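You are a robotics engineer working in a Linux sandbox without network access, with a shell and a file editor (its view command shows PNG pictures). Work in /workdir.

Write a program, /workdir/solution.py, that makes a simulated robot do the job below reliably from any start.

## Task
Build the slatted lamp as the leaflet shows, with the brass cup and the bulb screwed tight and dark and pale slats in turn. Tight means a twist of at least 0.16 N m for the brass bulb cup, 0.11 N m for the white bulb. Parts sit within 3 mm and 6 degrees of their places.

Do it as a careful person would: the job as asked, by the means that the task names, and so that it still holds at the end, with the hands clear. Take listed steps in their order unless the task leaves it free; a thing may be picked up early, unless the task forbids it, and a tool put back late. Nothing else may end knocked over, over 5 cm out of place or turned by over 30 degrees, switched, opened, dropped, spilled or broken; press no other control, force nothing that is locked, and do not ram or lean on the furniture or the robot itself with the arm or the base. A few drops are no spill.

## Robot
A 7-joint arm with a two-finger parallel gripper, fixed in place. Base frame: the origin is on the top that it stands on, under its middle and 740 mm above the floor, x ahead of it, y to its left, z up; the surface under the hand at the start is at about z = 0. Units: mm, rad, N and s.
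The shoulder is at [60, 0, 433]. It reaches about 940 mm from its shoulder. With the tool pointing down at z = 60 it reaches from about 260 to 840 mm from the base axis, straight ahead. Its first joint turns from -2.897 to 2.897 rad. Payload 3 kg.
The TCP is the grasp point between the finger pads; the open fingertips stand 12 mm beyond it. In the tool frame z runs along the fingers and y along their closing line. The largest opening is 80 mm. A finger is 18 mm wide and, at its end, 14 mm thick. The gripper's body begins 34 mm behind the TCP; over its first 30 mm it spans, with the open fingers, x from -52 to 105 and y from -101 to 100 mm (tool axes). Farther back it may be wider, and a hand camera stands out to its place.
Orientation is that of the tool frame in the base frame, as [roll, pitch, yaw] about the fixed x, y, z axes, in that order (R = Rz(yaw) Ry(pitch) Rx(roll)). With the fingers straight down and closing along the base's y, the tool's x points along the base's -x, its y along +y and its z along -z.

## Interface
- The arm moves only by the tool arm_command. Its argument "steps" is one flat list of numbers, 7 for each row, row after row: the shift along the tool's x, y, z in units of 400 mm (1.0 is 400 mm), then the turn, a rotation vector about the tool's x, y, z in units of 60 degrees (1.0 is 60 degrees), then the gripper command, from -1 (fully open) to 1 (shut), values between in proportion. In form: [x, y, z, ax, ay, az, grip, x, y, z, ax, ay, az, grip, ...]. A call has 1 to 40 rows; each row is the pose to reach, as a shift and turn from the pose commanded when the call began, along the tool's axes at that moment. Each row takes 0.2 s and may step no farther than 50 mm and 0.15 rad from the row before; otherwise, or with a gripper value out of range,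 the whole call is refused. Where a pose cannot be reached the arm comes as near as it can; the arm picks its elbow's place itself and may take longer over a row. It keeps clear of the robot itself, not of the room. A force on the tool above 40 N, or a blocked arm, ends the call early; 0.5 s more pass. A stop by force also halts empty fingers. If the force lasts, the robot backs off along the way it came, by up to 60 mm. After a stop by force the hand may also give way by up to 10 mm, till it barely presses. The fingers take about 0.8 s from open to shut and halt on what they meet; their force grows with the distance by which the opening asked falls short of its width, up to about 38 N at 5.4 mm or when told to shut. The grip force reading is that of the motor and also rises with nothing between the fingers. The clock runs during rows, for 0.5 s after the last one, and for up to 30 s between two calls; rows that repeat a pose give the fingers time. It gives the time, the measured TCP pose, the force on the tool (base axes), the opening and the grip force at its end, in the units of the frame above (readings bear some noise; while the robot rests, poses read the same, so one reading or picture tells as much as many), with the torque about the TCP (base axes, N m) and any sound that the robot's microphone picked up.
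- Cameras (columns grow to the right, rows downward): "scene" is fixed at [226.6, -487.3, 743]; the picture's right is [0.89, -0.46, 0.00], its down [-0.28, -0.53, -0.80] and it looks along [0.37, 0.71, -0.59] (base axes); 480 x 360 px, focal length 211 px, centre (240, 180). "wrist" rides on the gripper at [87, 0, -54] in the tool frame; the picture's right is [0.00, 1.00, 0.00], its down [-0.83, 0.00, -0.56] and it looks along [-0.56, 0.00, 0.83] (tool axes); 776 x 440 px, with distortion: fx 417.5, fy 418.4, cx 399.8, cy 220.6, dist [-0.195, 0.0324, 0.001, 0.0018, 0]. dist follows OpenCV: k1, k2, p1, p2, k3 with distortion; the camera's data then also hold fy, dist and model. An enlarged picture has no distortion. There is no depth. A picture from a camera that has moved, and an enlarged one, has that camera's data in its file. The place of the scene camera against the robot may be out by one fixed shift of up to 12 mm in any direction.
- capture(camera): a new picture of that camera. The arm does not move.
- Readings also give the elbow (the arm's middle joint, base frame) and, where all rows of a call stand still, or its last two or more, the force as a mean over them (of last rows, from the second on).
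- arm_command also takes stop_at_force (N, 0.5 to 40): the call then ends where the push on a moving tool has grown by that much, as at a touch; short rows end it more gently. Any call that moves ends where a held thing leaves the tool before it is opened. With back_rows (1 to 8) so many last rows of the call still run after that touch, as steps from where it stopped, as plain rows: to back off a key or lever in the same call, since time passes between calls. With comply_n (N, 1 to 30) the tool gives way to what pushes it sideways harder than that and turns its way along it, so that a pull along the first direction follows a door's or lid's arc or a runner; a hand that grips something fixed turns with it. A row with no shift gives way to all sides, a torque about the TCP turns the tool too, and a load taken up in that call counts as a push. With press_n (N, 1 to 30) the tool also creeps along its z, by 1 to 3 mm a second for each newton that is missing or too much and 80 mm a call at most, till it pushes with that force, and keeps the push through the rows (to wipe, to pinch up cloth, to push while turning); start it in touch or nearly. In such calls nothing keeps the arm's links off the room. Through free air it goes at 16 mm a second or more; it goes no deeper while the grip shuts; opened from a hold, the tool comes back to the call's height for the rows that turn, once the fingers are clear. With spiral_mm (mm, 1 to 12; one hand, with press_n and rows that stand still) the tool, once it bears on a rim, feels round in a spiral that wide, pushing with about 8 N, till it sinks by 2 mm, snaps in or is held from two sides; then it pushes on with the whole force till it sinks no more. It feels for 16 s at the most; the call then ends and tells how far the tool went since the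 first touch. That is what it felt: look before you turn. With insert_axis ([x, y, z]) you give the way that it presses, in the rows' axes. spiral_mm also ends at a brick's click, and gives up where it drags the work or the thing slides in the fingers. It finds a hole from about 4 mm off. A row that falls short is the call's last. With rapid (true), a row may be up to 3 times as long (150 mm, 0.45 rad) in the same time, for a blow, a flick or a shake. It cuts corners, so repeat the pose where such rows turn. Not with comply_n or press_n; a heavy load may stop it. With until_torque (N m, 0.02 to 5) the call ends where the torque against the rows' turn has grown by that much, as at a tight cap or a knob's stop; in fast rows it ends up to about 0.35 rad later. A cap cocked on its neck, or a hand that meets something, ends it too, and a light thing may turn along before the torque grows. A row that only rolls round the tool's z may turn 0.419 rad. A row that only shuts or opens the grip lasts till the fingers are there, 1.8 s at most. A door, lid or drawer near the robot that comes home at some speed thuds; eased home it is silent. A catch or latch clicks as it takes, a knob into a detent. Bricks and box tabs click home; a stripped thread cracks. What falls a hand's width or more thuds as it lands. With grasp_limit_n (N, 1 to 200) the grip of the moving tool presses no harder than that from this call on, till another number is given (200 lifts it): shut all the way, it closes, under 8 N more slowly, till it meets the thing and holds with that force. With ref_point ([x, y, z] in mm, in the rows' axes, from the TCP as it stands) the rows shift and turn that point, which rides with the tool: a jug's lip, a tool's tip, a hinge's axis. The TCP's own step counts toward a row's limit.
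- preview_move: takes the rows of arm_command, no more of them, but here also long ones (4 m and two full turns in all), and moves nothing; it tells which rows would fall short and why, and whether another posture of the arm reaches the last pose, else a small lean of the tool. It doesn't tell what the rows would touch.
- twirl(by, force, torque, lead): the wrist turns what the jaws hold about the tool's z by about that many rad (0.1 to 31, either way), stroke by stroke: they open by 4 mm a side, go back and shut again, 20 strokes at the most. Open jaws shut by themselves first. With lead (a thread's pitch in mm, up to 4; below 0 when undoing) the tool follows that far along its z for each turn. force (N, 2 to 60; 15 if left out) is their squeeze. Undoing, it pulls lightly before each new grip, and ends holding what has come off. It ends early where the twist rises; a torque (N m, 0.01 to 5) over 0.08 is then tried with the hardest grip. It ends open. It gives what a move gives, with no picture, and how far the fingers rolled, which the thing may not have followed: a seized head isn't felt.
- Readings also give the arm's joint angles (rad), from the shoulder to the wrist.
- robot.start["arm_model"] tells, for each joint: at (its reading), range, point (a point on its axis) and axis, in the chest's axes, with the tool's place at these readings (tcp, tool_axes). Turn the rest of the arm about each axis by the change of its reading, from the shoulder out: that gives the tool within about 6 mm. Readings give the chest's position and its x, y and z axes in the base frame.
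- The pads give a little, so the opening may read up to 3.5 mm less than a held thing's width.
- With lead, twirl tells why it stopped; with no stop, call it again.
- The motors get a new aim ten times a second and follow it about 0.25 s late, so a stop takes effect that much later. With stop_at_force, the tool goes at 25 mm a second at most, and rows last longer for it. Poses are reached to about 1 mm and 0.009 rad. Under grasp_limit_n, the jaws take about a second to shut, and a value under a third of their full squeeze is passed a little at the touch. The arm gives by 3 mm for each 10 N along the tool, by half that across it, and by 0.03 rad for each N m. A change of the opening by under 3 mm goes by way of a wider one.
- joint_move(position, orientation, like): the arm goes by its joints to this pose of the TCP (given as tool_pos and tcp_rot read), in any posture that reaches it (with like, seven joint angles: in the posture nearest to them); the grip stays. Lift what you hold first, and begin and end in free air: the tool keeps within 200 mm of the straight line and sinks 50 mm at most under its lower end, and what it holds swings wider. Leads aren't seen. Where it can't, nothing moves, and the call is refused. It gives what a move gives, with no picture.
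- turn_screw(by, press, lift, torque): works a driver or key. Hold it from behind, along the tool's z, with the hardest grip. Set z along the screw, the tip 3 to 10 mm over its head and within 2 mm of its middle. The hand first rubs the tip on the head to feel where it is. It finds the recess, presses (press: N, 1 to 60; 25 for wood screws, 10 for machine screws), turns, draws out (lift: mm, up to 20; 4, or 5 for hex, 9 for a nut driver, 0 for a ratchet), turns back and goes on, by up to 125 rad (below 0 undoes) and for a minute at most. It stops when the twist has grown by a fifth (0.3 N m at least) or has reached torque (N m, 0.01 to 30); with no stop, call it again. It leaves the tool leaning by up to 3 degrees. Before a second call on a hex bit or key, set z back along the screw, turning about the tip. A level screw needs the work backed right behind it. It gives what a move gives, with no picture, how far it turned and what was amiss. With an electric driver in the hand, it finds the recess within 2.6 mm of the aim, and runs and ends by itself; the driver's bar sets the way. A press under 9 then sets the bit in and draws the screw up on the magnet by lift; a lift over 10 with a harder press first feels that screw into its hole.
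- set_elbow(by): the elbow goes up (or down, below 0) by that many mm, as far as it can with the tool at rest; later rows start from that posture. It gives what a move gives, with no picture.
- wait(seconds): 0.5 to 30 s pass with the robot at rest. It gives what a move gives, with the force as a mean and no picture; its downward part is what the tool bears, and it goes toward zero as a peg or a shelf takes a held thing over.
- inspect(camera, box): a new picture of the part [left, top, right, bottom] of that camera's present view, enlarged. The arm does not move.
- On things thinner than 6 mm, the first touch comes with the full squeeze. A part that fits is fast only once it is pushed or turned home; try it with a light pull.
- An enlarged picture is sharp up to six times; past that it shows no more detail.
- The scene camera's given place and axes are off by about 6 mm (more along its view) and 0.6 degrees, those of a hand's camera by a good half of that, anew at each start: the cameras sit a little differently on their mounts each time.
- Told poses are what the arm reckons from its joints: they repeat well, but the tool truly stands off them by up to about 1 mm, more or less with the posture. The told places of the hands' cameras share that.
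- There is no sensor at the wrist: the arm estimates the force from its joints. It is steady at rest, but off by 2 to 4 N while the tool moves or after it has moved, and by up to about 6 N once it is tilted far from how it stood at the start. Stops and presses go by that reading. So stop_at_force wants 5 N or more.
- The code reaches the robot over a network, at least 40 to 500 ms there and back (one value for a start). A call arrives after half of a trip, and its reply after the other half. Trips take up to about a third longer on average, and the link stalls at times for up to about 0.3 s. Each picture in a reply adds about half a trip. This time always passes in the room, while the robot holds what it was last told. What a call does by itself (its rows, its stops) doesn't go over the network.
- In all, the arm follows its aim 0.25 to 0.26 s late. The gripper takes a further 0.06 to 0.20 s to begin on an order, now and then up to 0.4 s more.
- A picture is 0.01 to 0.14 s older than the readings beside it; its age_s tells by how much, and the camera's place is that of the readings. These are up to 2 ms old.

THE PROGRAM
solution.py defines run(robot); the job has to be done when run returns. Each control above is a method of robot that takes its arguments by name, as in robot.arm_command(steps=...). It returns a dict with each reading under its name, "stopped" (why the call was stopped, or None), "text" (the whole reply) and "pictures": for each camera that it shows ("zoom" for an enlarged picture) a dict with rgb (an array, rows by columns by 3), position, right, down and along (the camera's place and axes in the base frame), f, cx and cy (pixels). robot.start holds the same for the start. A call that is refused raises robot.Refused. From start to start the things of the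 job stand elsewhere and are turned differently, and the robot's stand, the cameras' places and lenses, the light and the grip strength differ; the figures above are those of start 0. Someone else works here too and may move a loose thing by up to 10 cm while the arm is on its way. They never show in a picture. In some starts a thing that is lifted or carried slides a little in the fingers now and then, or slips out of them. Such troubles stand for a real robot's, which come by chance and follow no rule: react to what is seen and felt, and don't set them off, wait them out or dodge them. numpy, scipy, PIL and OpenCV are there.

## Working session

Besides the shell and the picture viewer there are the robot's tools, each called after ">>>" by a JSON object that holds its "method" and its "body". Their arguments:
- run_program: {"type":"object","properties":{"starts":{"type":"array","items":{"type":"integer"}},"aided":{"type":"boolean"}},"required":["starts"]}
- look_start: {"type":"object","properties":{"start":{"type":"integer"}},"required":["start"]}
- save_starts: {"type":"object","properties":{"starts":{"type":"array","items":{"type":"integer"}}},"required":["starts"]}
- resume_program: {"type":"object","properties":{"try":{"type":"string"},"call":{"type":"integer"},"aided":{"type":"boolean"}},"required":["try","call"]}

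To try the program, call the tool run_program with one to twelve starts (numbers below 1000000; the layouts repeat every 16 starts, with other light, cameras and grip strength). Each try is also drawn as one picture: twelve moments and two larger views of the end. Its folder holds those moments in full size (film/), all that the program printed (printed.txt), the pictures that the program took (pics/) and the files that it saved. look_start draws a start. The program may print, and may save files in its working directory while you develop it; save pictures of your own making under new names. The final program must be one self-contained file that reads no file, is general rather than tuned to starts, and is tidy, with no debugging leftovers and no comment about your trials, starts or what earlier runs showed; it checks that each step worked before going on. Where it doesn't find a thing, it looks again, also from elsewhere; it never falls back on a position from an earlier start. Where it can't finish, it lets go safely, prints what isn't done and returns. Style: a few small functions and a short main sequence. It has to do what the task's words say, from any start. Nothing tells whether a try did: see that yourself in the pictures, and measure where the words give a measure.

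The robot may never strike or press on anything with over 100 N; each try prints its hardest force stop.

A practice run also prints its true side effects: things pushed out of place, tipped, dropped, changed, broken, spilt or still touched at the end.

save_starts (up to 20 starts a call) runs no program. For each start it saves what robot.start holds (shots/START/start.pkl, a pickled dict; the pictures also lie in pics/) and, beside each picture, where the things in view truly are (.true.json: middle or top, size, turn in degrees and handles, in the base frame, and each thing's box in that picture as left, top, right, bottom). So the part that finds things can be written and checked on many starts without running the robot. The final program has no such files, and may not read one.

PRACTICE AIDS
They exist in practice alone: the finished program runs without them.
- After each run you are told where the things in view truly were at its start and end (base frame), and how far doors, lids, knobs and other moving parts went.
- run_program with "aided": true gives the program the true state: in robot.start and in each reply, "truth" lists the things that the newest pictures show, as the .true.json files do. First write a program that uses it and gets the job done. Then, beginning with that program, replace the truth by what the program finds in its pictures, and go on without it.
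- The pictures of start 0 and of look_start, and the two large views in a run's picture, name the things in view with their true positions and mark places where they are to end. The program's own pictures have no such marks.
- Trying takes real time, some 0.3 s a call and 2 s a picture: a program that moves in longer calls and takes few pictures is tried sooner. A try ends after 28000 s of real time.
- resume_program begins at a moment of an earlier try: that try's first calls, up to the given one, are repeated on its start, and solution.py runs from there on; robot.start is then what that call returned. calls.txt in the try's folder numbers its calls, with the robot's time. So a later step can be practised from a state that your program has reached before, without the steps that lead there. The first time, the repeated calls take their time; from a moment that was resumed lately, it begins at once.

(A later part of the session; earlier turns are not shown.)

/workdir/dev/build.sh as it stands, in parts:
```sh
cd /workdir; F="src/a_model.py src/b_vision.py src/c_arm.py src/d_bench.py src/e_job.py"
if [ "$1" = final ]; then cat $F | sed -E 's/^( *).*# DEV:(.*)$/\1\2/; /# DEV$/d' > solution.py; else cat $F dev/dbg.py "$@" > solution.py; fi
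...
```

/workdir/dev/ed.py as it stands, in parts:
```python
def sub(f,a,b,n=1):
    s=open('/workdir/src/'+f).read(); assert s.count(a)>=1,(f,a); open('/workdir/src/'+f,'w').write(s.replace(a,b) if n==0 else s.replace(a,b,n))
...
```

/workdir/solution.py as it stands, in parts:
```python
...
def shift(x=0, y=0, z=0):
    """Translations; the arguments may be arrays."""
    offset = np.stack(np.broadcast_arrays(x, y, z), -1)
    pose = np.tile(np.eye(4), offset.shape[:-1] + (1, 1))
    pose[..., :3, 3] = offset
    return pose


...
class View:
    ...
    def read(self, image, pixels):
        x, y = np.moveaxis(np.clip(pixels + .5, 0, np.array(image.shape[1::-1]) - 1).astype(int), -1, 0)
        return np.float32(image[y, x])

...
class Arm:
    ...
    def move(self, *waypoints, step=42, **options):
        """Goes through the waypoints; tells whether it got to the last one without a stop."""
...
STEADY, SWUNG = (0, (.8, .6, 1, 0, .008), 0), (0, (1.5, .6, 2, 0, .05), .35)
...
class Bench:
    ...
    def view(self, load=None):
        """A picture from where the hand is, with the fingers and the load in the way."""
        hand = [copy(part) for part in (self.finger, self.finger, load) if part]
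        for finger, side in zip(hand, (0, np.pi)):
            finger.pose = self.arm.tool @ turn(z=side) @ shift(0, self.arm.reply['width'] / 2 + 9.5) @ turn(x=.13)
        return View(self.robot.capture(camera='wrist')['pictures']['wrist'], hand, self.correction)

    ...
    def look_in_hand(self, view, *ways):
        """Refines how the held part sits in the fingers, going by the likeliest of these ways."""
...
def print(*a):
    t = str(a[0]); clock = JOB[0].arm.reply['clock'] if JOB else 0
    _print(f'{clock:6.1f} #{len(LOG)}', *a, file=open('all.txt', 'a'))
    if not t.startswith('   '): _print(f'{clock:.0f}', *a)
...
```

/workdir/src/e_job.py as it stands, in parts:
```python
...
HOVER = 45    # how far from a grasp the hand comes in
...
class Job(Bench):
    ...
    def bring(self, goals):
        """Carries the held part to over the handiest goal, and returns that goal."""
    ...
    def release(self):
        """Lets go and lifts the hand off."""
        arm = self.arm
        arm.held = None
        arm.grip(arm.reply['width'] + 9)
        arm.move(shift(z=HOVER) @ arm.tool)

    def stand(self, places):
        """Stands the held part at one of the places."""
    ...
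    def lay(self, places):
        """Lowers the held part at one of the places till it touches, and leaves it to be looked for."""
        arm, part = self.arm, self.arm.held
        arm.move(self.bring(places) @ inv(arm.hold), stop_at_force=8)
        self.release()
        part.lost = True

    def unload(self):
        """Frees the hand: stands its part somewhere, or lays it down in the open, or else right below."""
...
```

```bash
cd /workdir; cp -r src dev/src_053; python3 - <<'E'
exec(open('dev/ed.py').read())
sub('e_job.py',"""        arm.move(shift(z=HOVER) @ arm.tool)
        self.look_in_hand(self.view(), SWUNG)
        self.unload()""","""        arm.move(shift(z=HOVER) @ arm.tool)
        self.unload()""")
sub('e_job.py',"arm.move(self.bring(places) @ inv(arm.hold), stop_at_force=8)","arm.move(self.bring(places) @ inv(arm.hold), step=3.5, stop_at_force=8)")
E
bash dev/build.sh final; grep -n "DEV" solution.py; awk 'length>130' solution.py | wc -l; python3 -m pyflakes solution.py 2>&1 | head; sed -n 1,290p solution.py
```

```text
1578 solution.py
0
python3.13: No module named pyflakes
"""Builds the slatted lamp: beads and hub on the rod, cup and bulb screwed tight, slats in turn.

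Lengths are in mm, angles in rad, poses are 4 x 4 matrices in the base frame.
"""
from contextlib import suppress
from copy import copy
from itertools import permutations

import cv2
import numpy as np
from numpy.linalg import inv, norm
from scipy.linalg import block_diag
from scipy.ndimage import gaussian_filter, gaussian_filter1d, maximum_filter
from scipy.spatial import ConvexHull
from scipy.spatial.transform import Rotation

# ---------------------------------------------------------------- geometry

UP = np.array([0., 0, 1])
DOWN = np.diag([-1., 1, -1, 1])


def shift(x=0, y=0, z=0):
    """Translations; the arguments may be arrays."""
    offset = np.stack(np.broadcast_arrays(x, y, z), -1)
    pose = np.tile(np.eye(4), offset.shape[:-1] + (1, 1))
    pose[..., :3, 3] = offset
    return pose


def turn(x=0, y=0, z=0):
    """Rotations by a rotation vector; the arguments may be arrays."""
    vector = np.stack(np.broadcast_arrays(x, y, z), -1).astype(float)
    pose = np.tile(np.eye(4), vector.shape[:-1] + (1, 1))
    pose[..., :3, :3] = Rotation.from_rotvec(vector.reshape(-1, 3)).as_matrix().reshape(vector.shape + (3,))
    return pose


def rotvec(pose):
    return Rotation.from_matrix(pose[..., :3, :3]).as_rotvec()


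def apply(pose, points):
    return points @ np.swapaxes(pose[..., :3, :3], -1, -2) + pose[..., None, :3, 3]


def tilt(tool):
    """The angle between the fingers and straight down."""
    return np.arccos(np.clip(-tool[..., 2, 2], -1, 1))


def levelled(pose):
    """The pose turned about its y till its z is as near to straight up as it gets."""
    return pose @ turn(y=np.arctan2(pose[..., 2, 0], pose[..., 2, 2]))


def grid(*axes):
    return [values.ravel() for values in np.meshgrid(*axes)]


# ---------------------------------------------------------------- the parts and the bench

# Things as stacks of convex pieces. A level of a piece is (height, radius) or (height, half length, half width).
PROFILES = {
    'foot': [[(0, 66), (5, 70), (20, 70), (28, 62)], [(28, 35.5), (30.5, 35.5), (34, 33)],
             [(34, 4.8), (185.5, 4.8), (187.6, 3.8)]],
    'cone': [[(0, 26), (1.7, 28), (9.5, 28), (26.3, 16.5), (27, 15)]],
    'ball': [[(0, 12), (6, 20), (15, 24.5), (25, 24.5), (34, 20), (40, 12)]],
    'disc': [[(0, 21.7), (3, 25), (13, 25), (16, 21.7)]],
    'spool': [[(0, 18), (2, 20), (10, 20), (16, 13)], [(16, 13), (22, 20), (30, 20), (32, 18)]],
    'hub': [[(0, 60), (12, 60)], [(12, 16), (23, 16), (24, 15)]],
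    'cup': [[(0, 11.7), (3.2, 15), (47, 15)]],
    'bulb': [[(0, 3.1), (4.9, 6.6), (23.5, 7.2)], [(24.2, 10.7), (36.7, 13.1)],
             [(36.7, 13.1), (45.9, 20), (56.9, 22.6), (67.9, 20.1), (77.3, 11.7), (80, .1)]],
    'slat': [[(0, 8.7, 2), (2, 10, 3), (12, 10, 3)], [(12, 15, 4), (104, 15, 4), (112, 11, 4), (115, 4, 4)]],
    'rack': [[(0, 125, 60), (17, 125, 60)]],
    'block': [[(0, 25, 25), (27, 25, 25)]],
    'leaflet': [[(0, 220, 1), (300, 220, 1)]],
    'finger': [[(-40, 12, 15), (13, 11, 8)]],
    'plate': [[(60, 172.5, 170), (100, 172.5, 170)]],
    'trunk': [[(100, 100, 75), (480, 70, 65)]],
}
BORES = {'cone': 5.9, 'ball': 5.9, 'disc': 5.9, 'spool': 5.9, 'hub': 5.9, 'cup': 7.2}
TENON = 12   # how deep a slat goes into its slot
HUB_SLOTS = turn(z=np.arange(8) * np.pi / 4) @ shift(48) @ turn(z=np.pi / 2)
RACK_SLOTS = shift(np.tile([-90, -30, 30, 90], 2), np.repeat([-35, 35], 4), 5)
MAT = np.array([(-865, -495), (405, 325)])   # two corners of the bench's mat, in the rack's frame
ORDER = ['oak foot', 'walnut cone', 'maple ball', 'red disc', 'cherry spool', 'birch hub', 'brass cup', 'white bulb',
         *['walnut slat'] * 4, *['maple slat'] * 4]
# The height of each part's lower end in the finished lamp.
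SEATS = {'foot': 0, 'cone': 34, 'ball': 61, 'disc': 101, 'spool': 117, 'hub': 149, 'cup': 173, 'bulb': 197, 'slat': 149}
# Where each part can be held: its width there, and the heights over its lower end, the best first.
HOLDS = {'foot': (10, 158), 'cone': (56, 12, 6), 'ball': (49, 20, 29), 'disc': (50, 12, 18), 'spool': (40, 18, 34),
         'hub': (32, 24), 'cup': (30, 34, 44, 53), 'bulb': (44, 59), 'slat': (8, 102)}
THREADS = {'cup': (5, 1.5, .16), 'bulb': (8, 2.8, .11)}   # length, pitch, and the least twist that is tight (N m)


def section(z, x, y=None):
    """The corners of a level, anticlockwise."""
    if y is not None:
        return np.array([(x, y, z), (-x, y, z), (-x, -y, z), (x, -y, z)], float)
    angle = np.arange(48) * np.pi / 24
    return np.column_stack([x * np.cos(angle), x * np.sin(angle), np.full(48, z)])


def edges(sections):
    """The outer edges of a stack of sections in short bits: rows of middle, direction and the two faces' normals."""
    around, along = np.roll(sections, -1, 1) - sections, sections[1:] - sections[:-1]
    faces = np.cross(around[:-1] + around[1:], along)
    faces /= norm(faces, axis=2, keepdims=True)
    rows = np.vstack([np.stack([sections[1:-1], around[1:-1], faces[:-1], faces[1:]], 2),
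                      np.stack([sections[:-1], along, faces, np.roll(faces, 1, 1)], 2)]).reshape(-1, 4, 3)
    bits = []
    for start, vector, *normals in rows[np.sum(np.cross(rows[:, 2], rows[:, 3]) * rows[:, 1], 1) < -1e-6]:
        count = int(norm(vector) / 5) + 1
        bits += [(start + vector * (i + .5) / count, vector / count, *normals) for i in range(count)]
    return np.array(bits)


def contours(bits, eyes):
    """Which bits of edge are outlines, and which are creases, for eyes given in the same frame."""
    middles, _, first, second = bits.transpose(1, 0, 2)
    one, other = (eyes @ normal.T > np.sum(normal * middles, 1) for normal in (first, second))
    return one ^ other, one & other & (np.sum(first * second, 1) < .5)


class Part:
    """A thing on the bench: its shape, and its pose as last seen."""

    def __init__(self, name, pose=None):
        self.name, self.pose, self.seat = name, pose, None   # seat: its pose on the foot, once it is mounted
        self.mounted = self.done = self.lost = False
        self.colour, self.kind = name.split()
        kind = self.kind
        self.pieces = [np.vstack([section(*level) for level in piece]) for piece in PROFILES[kind]]
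        self.planes = [np.unique(ConvexHull(piece).equations.round(4), axis=0) for piece in self.pieces]
        self.points = np.vstack(self.pieces)
        self.height = self.points[:, 2].max()
        self.round = len(PROFILES[kind][0][0]) == 2
        self.middle = UP * {'foot': 20, 'hub': 8, 'bulb': 52}.get(kind, self.height / 2)
        self.width, *self.holds = HOLDS.get(kind, (0,))
        levels = list(dict.fromkeys(sum(PROFILES[kind], [])))
        bore = (BORES.get(kind, .01),) * (len(levels[0]) - 1)
        levels = [(0, *bore), *levels, (self.height, *bore)]
        if kind in BORES:
            levels = [(3, *bore), *levels, (self.height - 3, *bore)]
        self.edges = edges(np.array([section(*level) for level in levels]))
        if kind in ('hub', 'rack'):
            slots = HUB_SLOTS if kind == 'hub' else RACK_SLOTS
            rim = np.array([section(TENON, 12, 5), section(TENON, 10.3, 3.3), section(TENON - 3, 10.3, 3.3)])
            self.edges = np.vstack([self.edges, *(edges(apply(slot, rim)) for slot in slots)])
        self.skin = self.edges[np.linspace(0, len(self.edges) - 1, 150).astype(int), 0]

    @property
    def centre(self):
        return apply(self.pose, self.middle)[0]

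    def hides(self, points, eye, margin):
        """Whether the part, grown by the margin, stands between each point and the eye."""
        local, hidden = apply(inv(self.pose), np.vstack([points, eye])), np.zeros(len(points), bool)
        for planes in self.planes:
            outside = local @ planes[:, :3].T + planes[:, 3] - margin
            near, far = outside[:-1], outside[-1]
            cut = near / (near - far + 1e-9)
            enters = np.where(near > 0, np.where(far > 0, 2, cut), 0).max(1)
            hidden |= enters < np.where(far > 0, cut, 1).min(1)
        return hidden

    def solids(self):
        boxes = [(piece.min(0), piece.max(0)) for piece in self.pieces]
        if not self.round:
            return [(self.pose, low, high, 0) for low, high in boxes]
        return [(self.pose, low * UP, high * UP, high[0]) for low, high in boxes]


STAND = [Part('black plate', shift(-32.5, 40)), Part('white trunk', shift(40))]   # as it blocks the camera's sight
# A solid is (frame, low corner, high corner, radius by which it is widened in the frame's x and y).
ROBOT_SOLIDS = [
    (shift(), (-205, -130, 60), (140, 210, 100), 0),      # the stand's plate
    (shift(-175, 172), (0, 0, 0), (0, 0, 1500), 35),      # its post
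    (shift(), (0, 0, 100), (60, 0, 230), 80),             # the arm's foot
    (shift(60), (0, 0, 100), (0, 0, 480), 70),            # its first link
]


def distance(points, solids):
    """From each point to the nearest solid; zero inside."""
    nearest = np.full(points.shape[:-1], 1e3)
    for frame, low, high, radius in solids:
        local = (points - frame[:3, 3]) @ frame[:3, :3]
        out = np.maximum(np.maximum(low - local, local - high), 0)
        side = np.maximum(np.hypot(out[..., 0], out[..., 1]) - radius, 0)
        nearest = np.minimum(nearest, np.hypot(side, out[..., 2]))
    return nearest


# ---------------------------------------------------------------- the arm and the hand

def spheres(low, high, radius):
    """Rows of (x, y, z, radius) that fill a box."""
    axes = [np.linspace(a + radius, b - radius, int(np.ceil((b - a - 2 * radius) / (1.3 * radius))) + 1)
            for a, b in zip(low, high)]
    return np.stack(np.meshgrid(*axes, [radius]), -1).reshape(-1, 4)


HAND = np.vstack([
    spheres((-23, -103, -116), (23, 103, -35), 12),       # body
    spheres((-54, -22, -87), (-31, 22, -47), 8),          # connector
    spheres((74, -17, -89), (113, 17, -51), 12),          # camera
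    spheres((25, -8, -108), (85, 8, -78), 8),             # its stalk
    spheres((-46, -94, -162), (46, 106, -105), 26),       # flange
    spheres((-52, -52, -295), (52, 52, -140), 50),        # last link
])
WRIST = section(-207, 110)[::6]   # where the forearm may end when it is nearly in line with the hand


def fingers(opening):
    finger = np.vstack([spheres((-10, 0, -11), (10, 14, 12), 5), spheres((-10, 8, -24), (10, 21, -9), 6.5),
                        spheres((-11, 13, -38), (11, 26, -19), 6.5)])
    finger[:, 1] += opening / 2
    return np.vstack([finger, finger * [1, -1, 1, 1]])


def to_polar(tool):
    """A tool pose as azimuth, reach, height, lean (two angles) and roll, all as seen from the shoulder."""
    x, y, z = tool[:3, 3] - [60, 0, 0]
    azimuth = np.arctan2(y, x)
    frame = turn(z=-azimuth) @ tool @ DOWN
    lean = np.cross(UP, frame[:3, 2]) / np.sinc(tilt(tool) / np.pi)
    roll = rotvec(turn(*-lean) @ frame)[2]
    return np.array([azimuth, np.hypot(x, y), z, lean[0], lean[1], (roll + 2.35) % (2 * np.pi) - 2.35])


def from_polar(azimuth, reach, z, side=0, inward=0, roll=0):
    return shift(60) @ turn(z=azimuth) @ shift(reach, 0, z) @ turn(side, inward) @ turn(z=roll) @ DOWN


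def route(waypoints, step=42):
    """Poses at most one row apart that swing round the shoulder through the waypoints."""
    polar = [to_polar(pose) for pose in waypoints]
    poses = []
    for a, b in zip(polar, polar[1:]):
        fine = from_polar(*np.linspace(a, b, 21).T)
        moves = inv(fine[:-1]) @ fine[1:]
        rows = 20 * max(norm(moves[:, :3, 3], axis=1).max() / step, norm(rotvec(moves), axis=1).max() / (step / 330))
        poses += list(from_polar(*np.linspace(a, b, int(rows) + 2)[1:].T))
    return np.array(poses)


class Chain:
    """The arm's kinematics, from the model that the robot gives."""

    def __init__(self, start):
        model, chest = start['arm_model'], np.array(start['chest position'])
        self.rest, self.axes = np.array(model['at']), np.array(model['axis'])
        self.low, self.high = np.array(model['range']).T
        self.points = model['point'] + chest
        self.tool = shift(*model['tcp'] + chest)
        self.tool[:3, :3] = np.transpose(model['tool_axes'])

    def forward(self, angles):
        frame, points, axes = np.tile(np.eye(4), (len(angles), 1, 1)), [], []
        for point, axis, change in zip(self.points, self.axes, (angles - self.rest).T):
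            points.append(frame[:, :3, :3] @ point + frame[:, :3, 3])
            axes.append(frame[:, :3, :3] @ axis)
            frame = frame @ shift(*point) @ turn(*np.outer(axis, change)) @ shift(*-point)
        return frame @ self.tool, np.stack(points, 1), np.stack(axes, 1)

    def solve(self, tools):
        """Joint angles with the elbow up, the joints' places and axes, and whether each pose is reached."""
        angles = np.array([(p[0], .3, 0, 2.1, 0, .7, -p[5]) for p in map(to_polar, tools)])
        # The elbow joint may pass its limit a little: there the robot swings its elbow aside instead.
        low, high = self.low + [.1, .1, .1, .42, .1, .06, .1], self.high + [-.1, -.1, -.1, .075, -.1, -.1, -.1]
        for step in range(40):
            angles = np.clip(angles, low, high)
            now, points, axes = self.forward(angles)
            error = np.hstack([(tools - now)[:, :3, 3] / 300, rotvec(tools @ inv(now))])[..., None]
            jacobian = np.dstack([np.cross(axes, now[:, None, :3, 3] - points) / 300, axes]).transpose(0, 2, 1)
            inverse = jacobian.transpose(0, 2, 1) @ inv(jacobian @ jacobian.transpose(0, 2, 1) + 1e-3 * np.eye(6))
            upright = (angles * [0, 0, -.2, 0, 0, 0, 0])[..., None] * (step < 30)
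            change = (inverse @ (error - jacobian @ upright) + upright)[..., 0]
            angles = angles + change / np.maximum(1, np.abs(change).max(1, keepdims=True) / .4)
        return angles, points, axes, norm(error[..., 0], axis=1) < .003


# ---------------------------------------------------------------- seeing

# Colours against the mat's, as log(red / green), log(green / blue) and log(green): their means and spreads.
COLOURS = {
    'mat': ((0, 0, 0), (.06, .06, .45)),
```

```bash
cd /workdir; python3 - <<'E'
import ast,re,collections
s=open('solution.py').read(); t=ast.parse(s)
words=collections.Counter(re.findall(r'[A-Za-z_][A-Za-z_0-9]*',re.sub(r'#.*','',s)))
defs=set()
for n in ast.walk(t):
    if isinstance(n,(ast.FunctionDef,ast.ClassDef)): defs.add(n.name)
    if isinstance(n,ast.Name) and isinstance(n.ctx,ast.Store): defs.add(n.id)
    if isinstance(n,ast.Attribute) and isinstance(n.ctx,ast.Store): defs.add(n.attr)
    if isinstance(n,(ast.Import,ast.ImportFrom)):
        for a in n.names: defs.add((a.asname or a.name).split('.')[0])
print('once:',[d for d in defs if words[d]<2])
# locals stored but never loaded
for f in ast.walk(t):
    if isinstance(f,ast.FunctionDef):
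        st={n.id for n in ast.walk(f) if isinstance(n,ast.Name) and isinstance(n.ctx,ast.Store)}|{a.arg for a in f.args.args}
        ld={n.id for n in ast.walk(f) if isinstance(n,ast.Name) and isinstance(n.ctx,ast.Load)}
        u=st-ld-{'_','self'}
        if u: print(f.name,u)
import builtins
g={}
exec(compile(s,'s','exec'),g)
for f in ast.walk(t):
    if isinstance(f,ast.FunctionDef):
        st={n.id for n in ast.walk(f) if isinstance(n,ast.Name) and isinstance(n.ctx,ast.Store)}|{a.arg for x in ast.walk(f) if isinstance(x,ast.arguments) for a in x.args+([x.vararg] if x.vararg else [])+([x.kwarg] if x.kwarg else [])}|{x.name for x in ast.walk(f) if isinstance(x,(ast.FunctionDef,ast.ExceptHandler))}
        ld={n.id for n in ast.walk(f) if isinstance(n,ast.Name) and isinstance(n.ctx,ast.Load)}
        u=[x for x in ld-st if x not in g and not hasattr(builtins,x)]
        if u: print('undefined?',f.name,u)
E
sed -n 286,620p solution.py; grep -n "print(" solution.py
```

```text
once: ['run']
undefined? move ['step']
# ---------------------------------------------------------------- seeing

# Colours against the mat's, as log(red / green), log(green / blue) and log(green): their means and spreads.
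COLOURS = {
    'mat': ((0, 0, 0), (.06, .06, .45)),
    'oak': ((.34, .43, .25), (.06, .12, .35)),
    'walnut': ((.5, .55, -.7), (.14, .3, .45)),
    'maple': ((.19, .18, .4), (.06, .1, .4)),
    'red': ((1, .6, -.7), (.3, .35, .5)),
    'cherry': ((.6, .62, -.25), (.1, .25, .35)),
    'birch': ((.3, .25, .42), (.06, .1, .35)),
    'brass': ((.28, 1.35, -.3), (.1, .45, .45)),
    'wooden': ((.27, .35, 0), (.14, .25, .6)),
    'white': ((.09, -.04, .65), (.05, .05, .4)),
}
STEP = .5   # pixels between the readings across an edge


class View:
    """A picture of the wrist camera, as maps of colour and of edges."""

    def __init__(self, picture, hand, correction):
        self.robot, self.told = hand + STAND, shift(*picture['position'])
        self.told[:3, :3] = Rotation.from_matrix(np.transpose([picture[k] for k in ('right', 'down', 'along')])).as_matrix()
        self.camera, self.lens = self.told @ correction, np.array(picture['dist'][:4])
        self.focal, self.middle = np.array([picture['f'], picture['fy']]), np.array([picture['cx'], picture['cy']]) - .5
        rgb = cv2.GaussianBlur(picture['rgb'].astype(np.float32), (0, 0), .8)
        colour = np.log(rgb + 8) @ np.float32([[1, 0, 0], [-1, 1, 1], [0, -1, 0]])
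        self.mat = np.median(colour[colour[..., 0] <= np.percentile(colour[..., 0], 30)], 0)
        self.colour = np.float16(colour)
        tones = rgb @ np.float32([[.33, 1, 0], [.33, -1, .8], [.33, 0, -.8]])
        slope = (cv2.Scharr(tones, -1, 1, 0) + 1j * cv2.Scharr(tones, -1, 0, 1)) / 32
        doubled = np.sum(slope ** 2, 2) / (cv2.GaussianBlur(tones[..., 0], (0, 0), 3) + 20) ** 2
        # The strength of the edge at each pixel, along twice its normal's angle.
        self.edges = np.dstack([doubled.real, doubled.imag]) / np.sqrt(np.abs(doubled) + 1e-9)[..., None]
        self.broad = np.float16(cv2.GaussianBlur(self.edges / (norm(self.edges, axis=2, keepdims=True) + .04), (0, 0), 1.8))
        self.shades = {}

    def shade(self, name):
        """How much each pixel looks like that colour, from 0 to 1."""
        if name not in self.shades:
            own, mat = (np.exp(-np.sum(((self.colour - self.mat - mean) / spread) ** 2, 2) / 2)
                        for mean, spread in np.float32([COLOURS[name], COLOURS['mat']]))
            self.shades[name] = np.float16(own / (own + mat + .03))
        return self.shades[name]

    @property
    def eye(self):
        return self.camera[:3, 3]

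    def pixels(self, points):
        local = (points - self.eye) @ self.camera[:3, :3]
        x, y = np.moveaxis(np.clip(local[..., :2] / np.maximum(local[..., 2:], 1e-3), -3, 3), -1, 0)
        (k1, k2, p1, p2), r2 = self.lens, x * x + y * y
        scale = 1 + k1 * r2 + k2 * r2 * r2
        bent = [x * scale + 2 * p1 * x * y + p2 * (r2 + 2 * x * x), y * scale + 2 * p2 * x * y + p1 * (r2 + 2 * y * y)]
        return np.stack(bent, -1) * self.focal + self.middle

    def rays(self, pixels):
        flat = cv2.undistortPoints((pixels.reshape(-1, 1, 2) - self.middle) / self.focal, np.eye(3), self.lens)
        return (np.insert(flat[:, 0], 2, 1, 1) @ self.camera[:3, :3].T).reshape(*pixels.shape[:-1], 3)

    def shows(self, pixels):
        return ((pixels > 3) & (pixels < np.array(self.colour.shape[1::-1]) - 4)).all(-1)

    def hidden(self, points, others=()):
        hidden = np.zeros(len(points), bool)
        for other in [*self.robot, *others]:
            hidden |= other.hides(points, self.eye, .7)
        return hidden

    def sees(self, points, others=()):
        seen = self.shows(self.pixels(points))
        seen[seen] = ~self.hidden(points[seen], others)
        return seen

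    def read(self, image, pixels):
        x, y = np.moveaxis(np.clip(pixels + .5, 0, np.array(image.shape[1::-1]) - 1).astype(int), -1, 0)
        return np.float32(image[y, x])

    def across(self, middles, directions):
        """For bits of edge: their pixels, their unit normals and their lengths in the picture."""
        start, end = self.pixels(middles - directions / 2), self.pixels(middles + directions / 2)
        length = norm(end - start, axis=1) + 1e-6
        return (start + end) / 2, (end - start)[:, ::-1] * [1, -1] / length[:, None], length

    def visible(self, part, others):
        """The bits of part's contours in sight (middle, direction, normals), and which of them are outlines."""
        outline, crease = contours(part.edges, apply(inv(part.pose), self.eye[None])[0])
        bits = part.edges[outline | crease] @ part.pose[:3, :3].T
        bits[:, 0] += part.pose[:3, 3]
        seen = self.sees(bits[:, 0], others) & ~part.hides(bits[:, 0], self.eye, -.5)
        return bits[seen], outline[outline | crease][seen]

    def discount(self, things, rim):
        """Fades the broad edges that these things account for, and those along the rim (rows of points)."""
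        known = np.zeros(self.broad.shape[:2], np.uint8)
        rim = np.stack([rim[:-1], rim[1:]], 2).reshape(-1, 2, 3)
        lines = [rim[self.sees(rim[:, 0], things) & self.sees(rim[:, 1])]]
        for thing in things:
            bits = self.visible(thing, [other for other in things if other is not thing])[0]
            lines.append(bits[:, :1] + bits[:, 1:2] * [[-.5], [.5]])
        cv2.polylines(known, np.rint(self.pixels(np.concatenate(lines))).astype(np.int32), False, 1, 5)
        self.broad[known > 0] *= .2

    def trace(self, part, others, reach):
        """Follows the visible contours of part and looks for edges up to reach pixels to either side.

        For each bit of contour: how far it moves across itself as the part shifts, turns about its centre
        or looks fatter; its length; and how strong an edge lies at each step across it.
        """
        bits, outline = self.visible(part, others)
        if not len(bits):
            return np.zeros((0, 7)), np.zeros(0), np.zeros((0, 2 * int(reach / STEP) + 1))
        middles = bits[:, 0]
        pixels, normals, lengths = self.across(middles, bits[:, 1])
        moved = self.pixels(middles[:, None] + .1 * np.eye(3)) - self.pixels(middles)[:, None]
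        shifts = np.einsum('nij,nj->ni', moved, normals) / .1
        fatter = outline * np.sign(np.sum(shifts * (bits[:, 2] + bits[:, 3]), 1))
        steps = np.arange(-int(reach / STEP) - 1, int(reach / STEP) + 2) * STEP
        line = (pixels[:, None] + steps[:, None] * normals[:, None]).astype(np.float32)
        found = cv2.remap(self.edges, line, None, cv2.INTER_CUBIC)
        strength = np.einsum('nsk,nk->ns', found, doubled(normals))
        strength = np.maximum(strength - np.abs(np.einsum('nsk,nk->ns', found, doubled(normals)[:, ::-1] * [1, -1])), 0)
        middle = strength[:, 1:-1]
        peaks = np.where((middle > strength[:, :-2]) & (middle >= strength[:, 2:]), middle / (middle + .025), 0)
        return np.column_stack([shifts, np.cross(middles - part.centre, shifts), fatter]), lengths, peaks


def doubled(normals):
    x, y = normals.T
    return np.column_stack([x * x - y * y, 2 * x * y])


def fit(parts, views, others, spread, frame=None):
    """Moves the parts as one onto the edges in the views.

    spread gives the likely shifts and turns in the frame, which is the first part's own if left out.
    Returns the share of the contours that lies on an edge, and the covariance of the shift.
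    """
    if not views:
        return 0, None
    frame = parts[0].pose @ shift(*parts[0].middle) if frame is None else frame
    pivot, spread = frame[:3, 3], np.array([*spread, .5])
    basis = (block_diag(frame[:3, :3], frame[:3, :3], 1) * spread)[:, spread > 0]
    poses, state, dice = [part.pose for part in parts], np.zeros(basis.shape[1]), np.random.default_rng(0)
    for reach, scatter in ((40, (1, .4, .15)), (8, ())):
        traces = []
        for view in views:
            for part in parts:
                moves, lengths, peaks = view.trace(part, [other for other in others if other is not part], reach)
                moves[:, 3:6] += np.cross(part.centre - pivot, moves[:, :3])
                traces.append((moves @ basis, lengths / 30, peaks))
        moves, weights, peaks = (np.concatenate(column) for column in zip(*traces))
        if weights.sum() < 1:
            return 0, None
        steps, traced = (np.arange(peaks.shape[1]) - peaks.shape[1] // 2) * STEP, np.append(state[:-1], 0)
        for size in scatter:
            skip, blur = len(moves) // 600 + 1, np.clip(size * np.sqrt(np.mean(moves ** 2)) / 3, 1, 3) / STEP
            ridges = np.pad(gaussian_filter1d(peaks[::skip], blur, mode='constant') * blur * 2.5, ((0, 0), (1, 1)))
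            trials = state + np.vstack([state * 0, dice.normal(0, size, (1500, len(state)))])
            index = np.clip(np.rint(((trials - traced) @ moves[::skip].T + reach) / STEP) + 1, 0, ridges.shape[1] - 1)
            gains = np.minimum(ridges, 1)[np.arange(len(ridges)), index.astype(int)] @ weights[::skip] * skip
            state = trials[np.argmax(4 * gains - np.sum(trials ** 2, 1) / 2)]
        for blur in (2, 1.5, 1.2, 1, 1, .8, .8, .8):
            pull = peaks ** 2 * np.exp(-((steps - (moves @ (state - traced))[:, None]) / blur) ** 2 / 2)
            trust = 6 * weights * pull.sum(1) / (pull.sum(1) + .15)
            aim = pull @ steps / (pull.sum(1) + 1e-9) + moves @ traced
            normal = moves.T * trust @ moves + np.eye(len(state))
            state = np.linalg.solve(normal, moves.T @ (trust * aim))
        change = basis @ state
        for part, pose in zip(parts, poses):
            part.pose = shift(*pivot + change[:3]) @ turn(*change[3:6]) @ shift(*-pivot) @ pose
    close = np.abs(steps - (moves @ (state - traced))[:, None]) < 1.3
    return weights @ np.minimum(2 * (peaks * close).max(1), 1) / weights.sum(), (basis @ inv(normal) @ basis.T)[:3, :3]


def height_match(part, view, others):
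    """The share of part's contours that lies on an edge, counting mainly those that tell its height."""
    moves, lengths, peaks = view.trace(part, others, 1.5)
    weights = lengths * (np.abs(moves[:, 2]) + .03)
    return weights @ np.minimum(2 * peaks.max(1), 1) / (weights.sum() + 1e-6)


def calibrate(parts, views, others, correction):
    """Refines how the camera sits off its told place, such that all views agree on where the parts stand."""
    offset = np.append(correction[:3, 3], rotvec(correction))
    for spread in (5, 4, 3):
        sightings = []
        for view in views:
            view.camera = view.told @ shift(*offset[:3]) @ turn(*offset[3:])
            for index, part in enumerate(parts):
                pose, centre, axes = part.pose, part.centre, view.camera[:3, :3]
                match, doubt = fit([part], [view], others, [spread, spread, spread, 0, 0, .01])
                if match > .7:
                    effect = np.zeros((3, 6 + 2 * len(parts)))
                    effect[:, :6] = np.hstack([-axes, np.cross(centre - view.eye, axes.T).T])
                    effect[:2, 6 + 2 * index:8 + 2 * index] = np.eye(2)
                    weight = inv(np.linalg.cholesky(doubt + .3 ** 2 * np.eye(3)))
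                    sightings.append(weight @ np.column_stack([effect, part.centre - centre]))
                part.pose = pose
        sightings, trust = np.reshape(sightings, (-1, 3, 7 + 2 * len(parts))), np.ones(len(sightings))
        prior = np.diag(1 / np.array([3, 3, 3, .006, .006, .006, *[20] * 2 * len(parts)]))
        prior = np.column_stack([prior, -prior[:, :6] @ offset])
        for _ in range(8):
            rows = np.vstack([*(sightings * trust[:, None, None]), prior])
            change = np.linalg.lstsq(rows[:, :-1], rows[:, -1])[0]
            trust = 1 / np.sqrt(1 + np.sum((sightings @ [*change, -1]) ** 2, 1) / 2)
        offset += change[:6]
        for part, step in zip(parts, change[6:].reshape(-1, 2)):
            part.pose = shift(*step) @ part.pose
    for view in views:
        view.camera = view.told @ shift(*offset[:3]) @ turn(*offset[3:])
    return shift(*offset[:3]) @ turn(*offset[3:])


# ---------------------------------------------------------------- searching

def evidence(part, poses, views):
    """How well the views bear out each pose: by edges along its contours with its colour just inside."""
    lengths = norm(part.edges[:, 1], axis=1)
    bits = part.edges[np.random.default_rng(0).choice(len(lengths), 500 if part.round else 90, p=lengths / lengths.sum())]
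    total, count = np.zeros(len(poses)), np.zeros(len(poses))
    centres = apply(poses, part.middle[None])[:, 0]
    for view in views:
        shown = np.flatnonzero(view.shows(view.pixels(apply(poses, bits[:8, 0]))).any(1) & ~view.hidden(centres))
        which, bit = np.nonzero(np.logical_or(*contours(bits, apply(inv(poses[shown]), view.eye[None])[:, 0])))
        which = shown[which]
        middles, directions = (bits[bit, :2] @ poses[which, :3, :3].transpose(0, 2, 1)).transpose(1, 0, 2)
        middles = middles + poses[which, :3, 3]
        pixels, normals, _ = view.across(middles, directions)
        edge = np.maximum(np.sum(view.read(view.broad, pixels) * doubled(normals), 1), 0)
        colour = view.read(view.shade(part.colour), view.pixels(.8 * middles + .2 * centres[which]))
        inside, size = view.shows(pixels), np.bincount(which, minlength=len(poses)) + 1e-6
        total += np.bincount(which, inside * (edge + .05) * (colour + .1), len(poses)) / size
        count += np.bincount(which, inside, len(poses)) / size
    return total / (count + 1)


def blobs(part, views, height):
    """The places at that height where the views show a patch of the part's colour and size, best first."""
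    x, y = np.meshgrid(*[np.arange(-950, 950, 5.)] * 2)
    places, size = np.dstack([x, y, np.full(x.shape, height)]), np.abs(part.points[:, 1]).max() / 5
    own, mat, count = np.zeros((3, *x.shape))
    for view in views:
        pixels = view.pixels(places)
        shown = view.shows(pixels)
        own += shown * view.read(view.shade(part.colour), pixels)
        mat += shown * view.read(view.shade('mat'), pixels)
        count += shown
    own, mat = own / (count + .3), gaussian_filter(mat / (count + .3), size + 12)
    contrast = (gaussian_filter(own, size / 2) - gaussian_filter(own, size * 1.5)) * mat
    peaks = (contrast == maximum_filter(contrast, int(size) + 3)) & (contrast > .005)
    return places[peaks][np.argsort(-contrast[peaks])]


def long_edges(part, views):
    """The ends of straight edges in space that border on the part's colour in all views, best first."""
    rays, ends = [], []
    for view in views:
        tones = (np.clip(60 * view.colour[..., 2] - 100, 0, 255), 255 * view.shade(part.colour))
        found = [cv2.createLineSegmentDetector().detect(tone.astype(np.uint8))[0] for tone in tones]
        lines = np.vstack([lines.reshape(-1, 2, 2) for lines in found if lines is not None])
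        rays.append(view.rays(lines[norm(lines[:, 0] - lines[:, 1], axis=1) > 22].astype(float)))
    for (one, near), (other, far) in permutations(zip(views, rays), 2):
        planes = np.cross(far[:, 0], far[:, 1])
        depths = planes @ (other.eye - one.eye) / (near @ planes.T + 1e-9)
        ends.append((one.eye + depths.transpose(0, 2, 1)[..., None] * near[:, None]).reshape(-1, 2, 3))
    ends = np.concatenate(ends)
    lengths = norm(ends[:, 0] - ends[:, 1], axis=1)
    ends = ends[(lengths > 30) & (lengths < 125) & ((ends[..., 2] > -4) & (ends[..., 2] < 280)).all(1)]
    points = np.linspace(ends[:, 0], ends[:, 1], 12, axis=1).reshape(-1, 3)
    directions = np.repeat(ends[:, 1] - ends[:, 0], 12, 0) / 20
    scores = 0
    for view in views:
        pixels, normals, _ = view.across(points, directions)
        edge = np.maximum(np.sum(view.read(view.broad, pixels) * doubled(normals), 1), 0)
        colour = np.maximum(*(view.read(view.shade(part.colour), pixels + side * normals) for side in (-3, 3)))
        scores = scores + (view.shows(pixels) * edge * colour).reshape(-1, 12).mean(1)
    return ends[np.argsort(-scores)]


def guesses(part, views, possible):
    """Poses in which a part may have come to lie, going by its colour or by its long edges in the views."""
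    if part.round:
        yaw, pitch = grid(np.arange(15) * np.pi / 7.5, np.arange(9) * np.pi / 8)
        spots = np.vstack([blobs(part, views, height)[:6] for height in (12, 25, 38, 52)])
        poses = shift(*spots.T)[:, None] @ turn(z=yaw) @ turn(y=pitch) @ shift(*-part.middle)
        return poses.reshape(-1, 4, 4)
    ends, frames = long_edges(part, views), []
    ends = ends[possible(ends.mean(1))]
    while len(ends) and len(frames) < 35:
        middle, (x, y, z) = ends[0].mean(0), ends[0, 1] - ends[0, 0]
        frames.append(shift(*middle) @ turn(z=np.arctan2(y, x)) @ turn(y=np.arctan2(np.hypot(x, y), z)))
        ends = ends[norm(apply(inv(frames[-1]), ends)[..., :2], axis=2).max(1) > 3]
    flip, roll, side, slide = grid([0, np.pi], np.arange(12) * np.pi / 6, [-4, 4], range(18, 100, 10))
    return (np.reshape(frames, (-1, 1, 4, 4)) @ turn(x=flip) @ turn(z=roll) @ shift(15, side, -slide)).reshape(-1, 4, 4)


def leaders(part, poses, views, count):
    """So many of the poses that the views bear out best, no two of them alike."""
    scores = [evidence(part, some, views) for some in np.array_split(poses, len(poses) // 600 + 1)]
    poses, best = poses[np.argsort(-np.concatenate(scores))], []
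    while len(poses) and len(best) < count:
        best.append(poses[0])
        poses = poses[norm(apply(poses - poses[0], np.outer([0, 2], part.middle)), axis=2).max(1) > 8]
    return np.array(best)


def search(part, riders, seeds, views, others, spread, allowed, tries):
    """The allowed pose near one of the seeds that fits the views best, as (score, pose). The riders sit on part."""
    dice, middle, found = np.random.default_rng(0), shift(*part.middle), [(0, None)]
    for size, count in ((1, 5 * tries), (.5, 3 * tries), (0, tries)):
        seeds = seeds[allowed(part, seeds)]
        if not len(seeds):
            return found[0]
        seeds = leaders(part, seeds, views, count)
        if size:
            moves = (dice.normal(0, size, (40, 6)) * spread).T
            near = seeds[:, None] @ middle @ shift(*moves[:3]) @ turn(*moves[3:]) @ inv(middle)
            seeds = np.concatenate([seeds, *near])
    group = [copy(one) for one in (part, *riders)]
    for seed in seeds:
        group[0].pose = seed
        for rider in group[1:]:
            rider.pose = seed @ rider.seat
        fit(group, views, others + group, spread)
        match, pose = fit(group, views, others + group, np.multiply(spread, .5))[0], group[0].pose
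        if allowed(part, pose[None])[0]:
            found.append((match ** 3 * evidence(part, pose[None], views)[0], pose))
    return max(found, key=lambda entry: entry[0])


# ---------------------------------------------------------------- moving

1022:                    print(astray(part))
1555:                print(mishap)
1575:        print(trouble)
1578:    print('Not in place: ' + ', '.join(missing) if missing else 'The lamp is built.')
```

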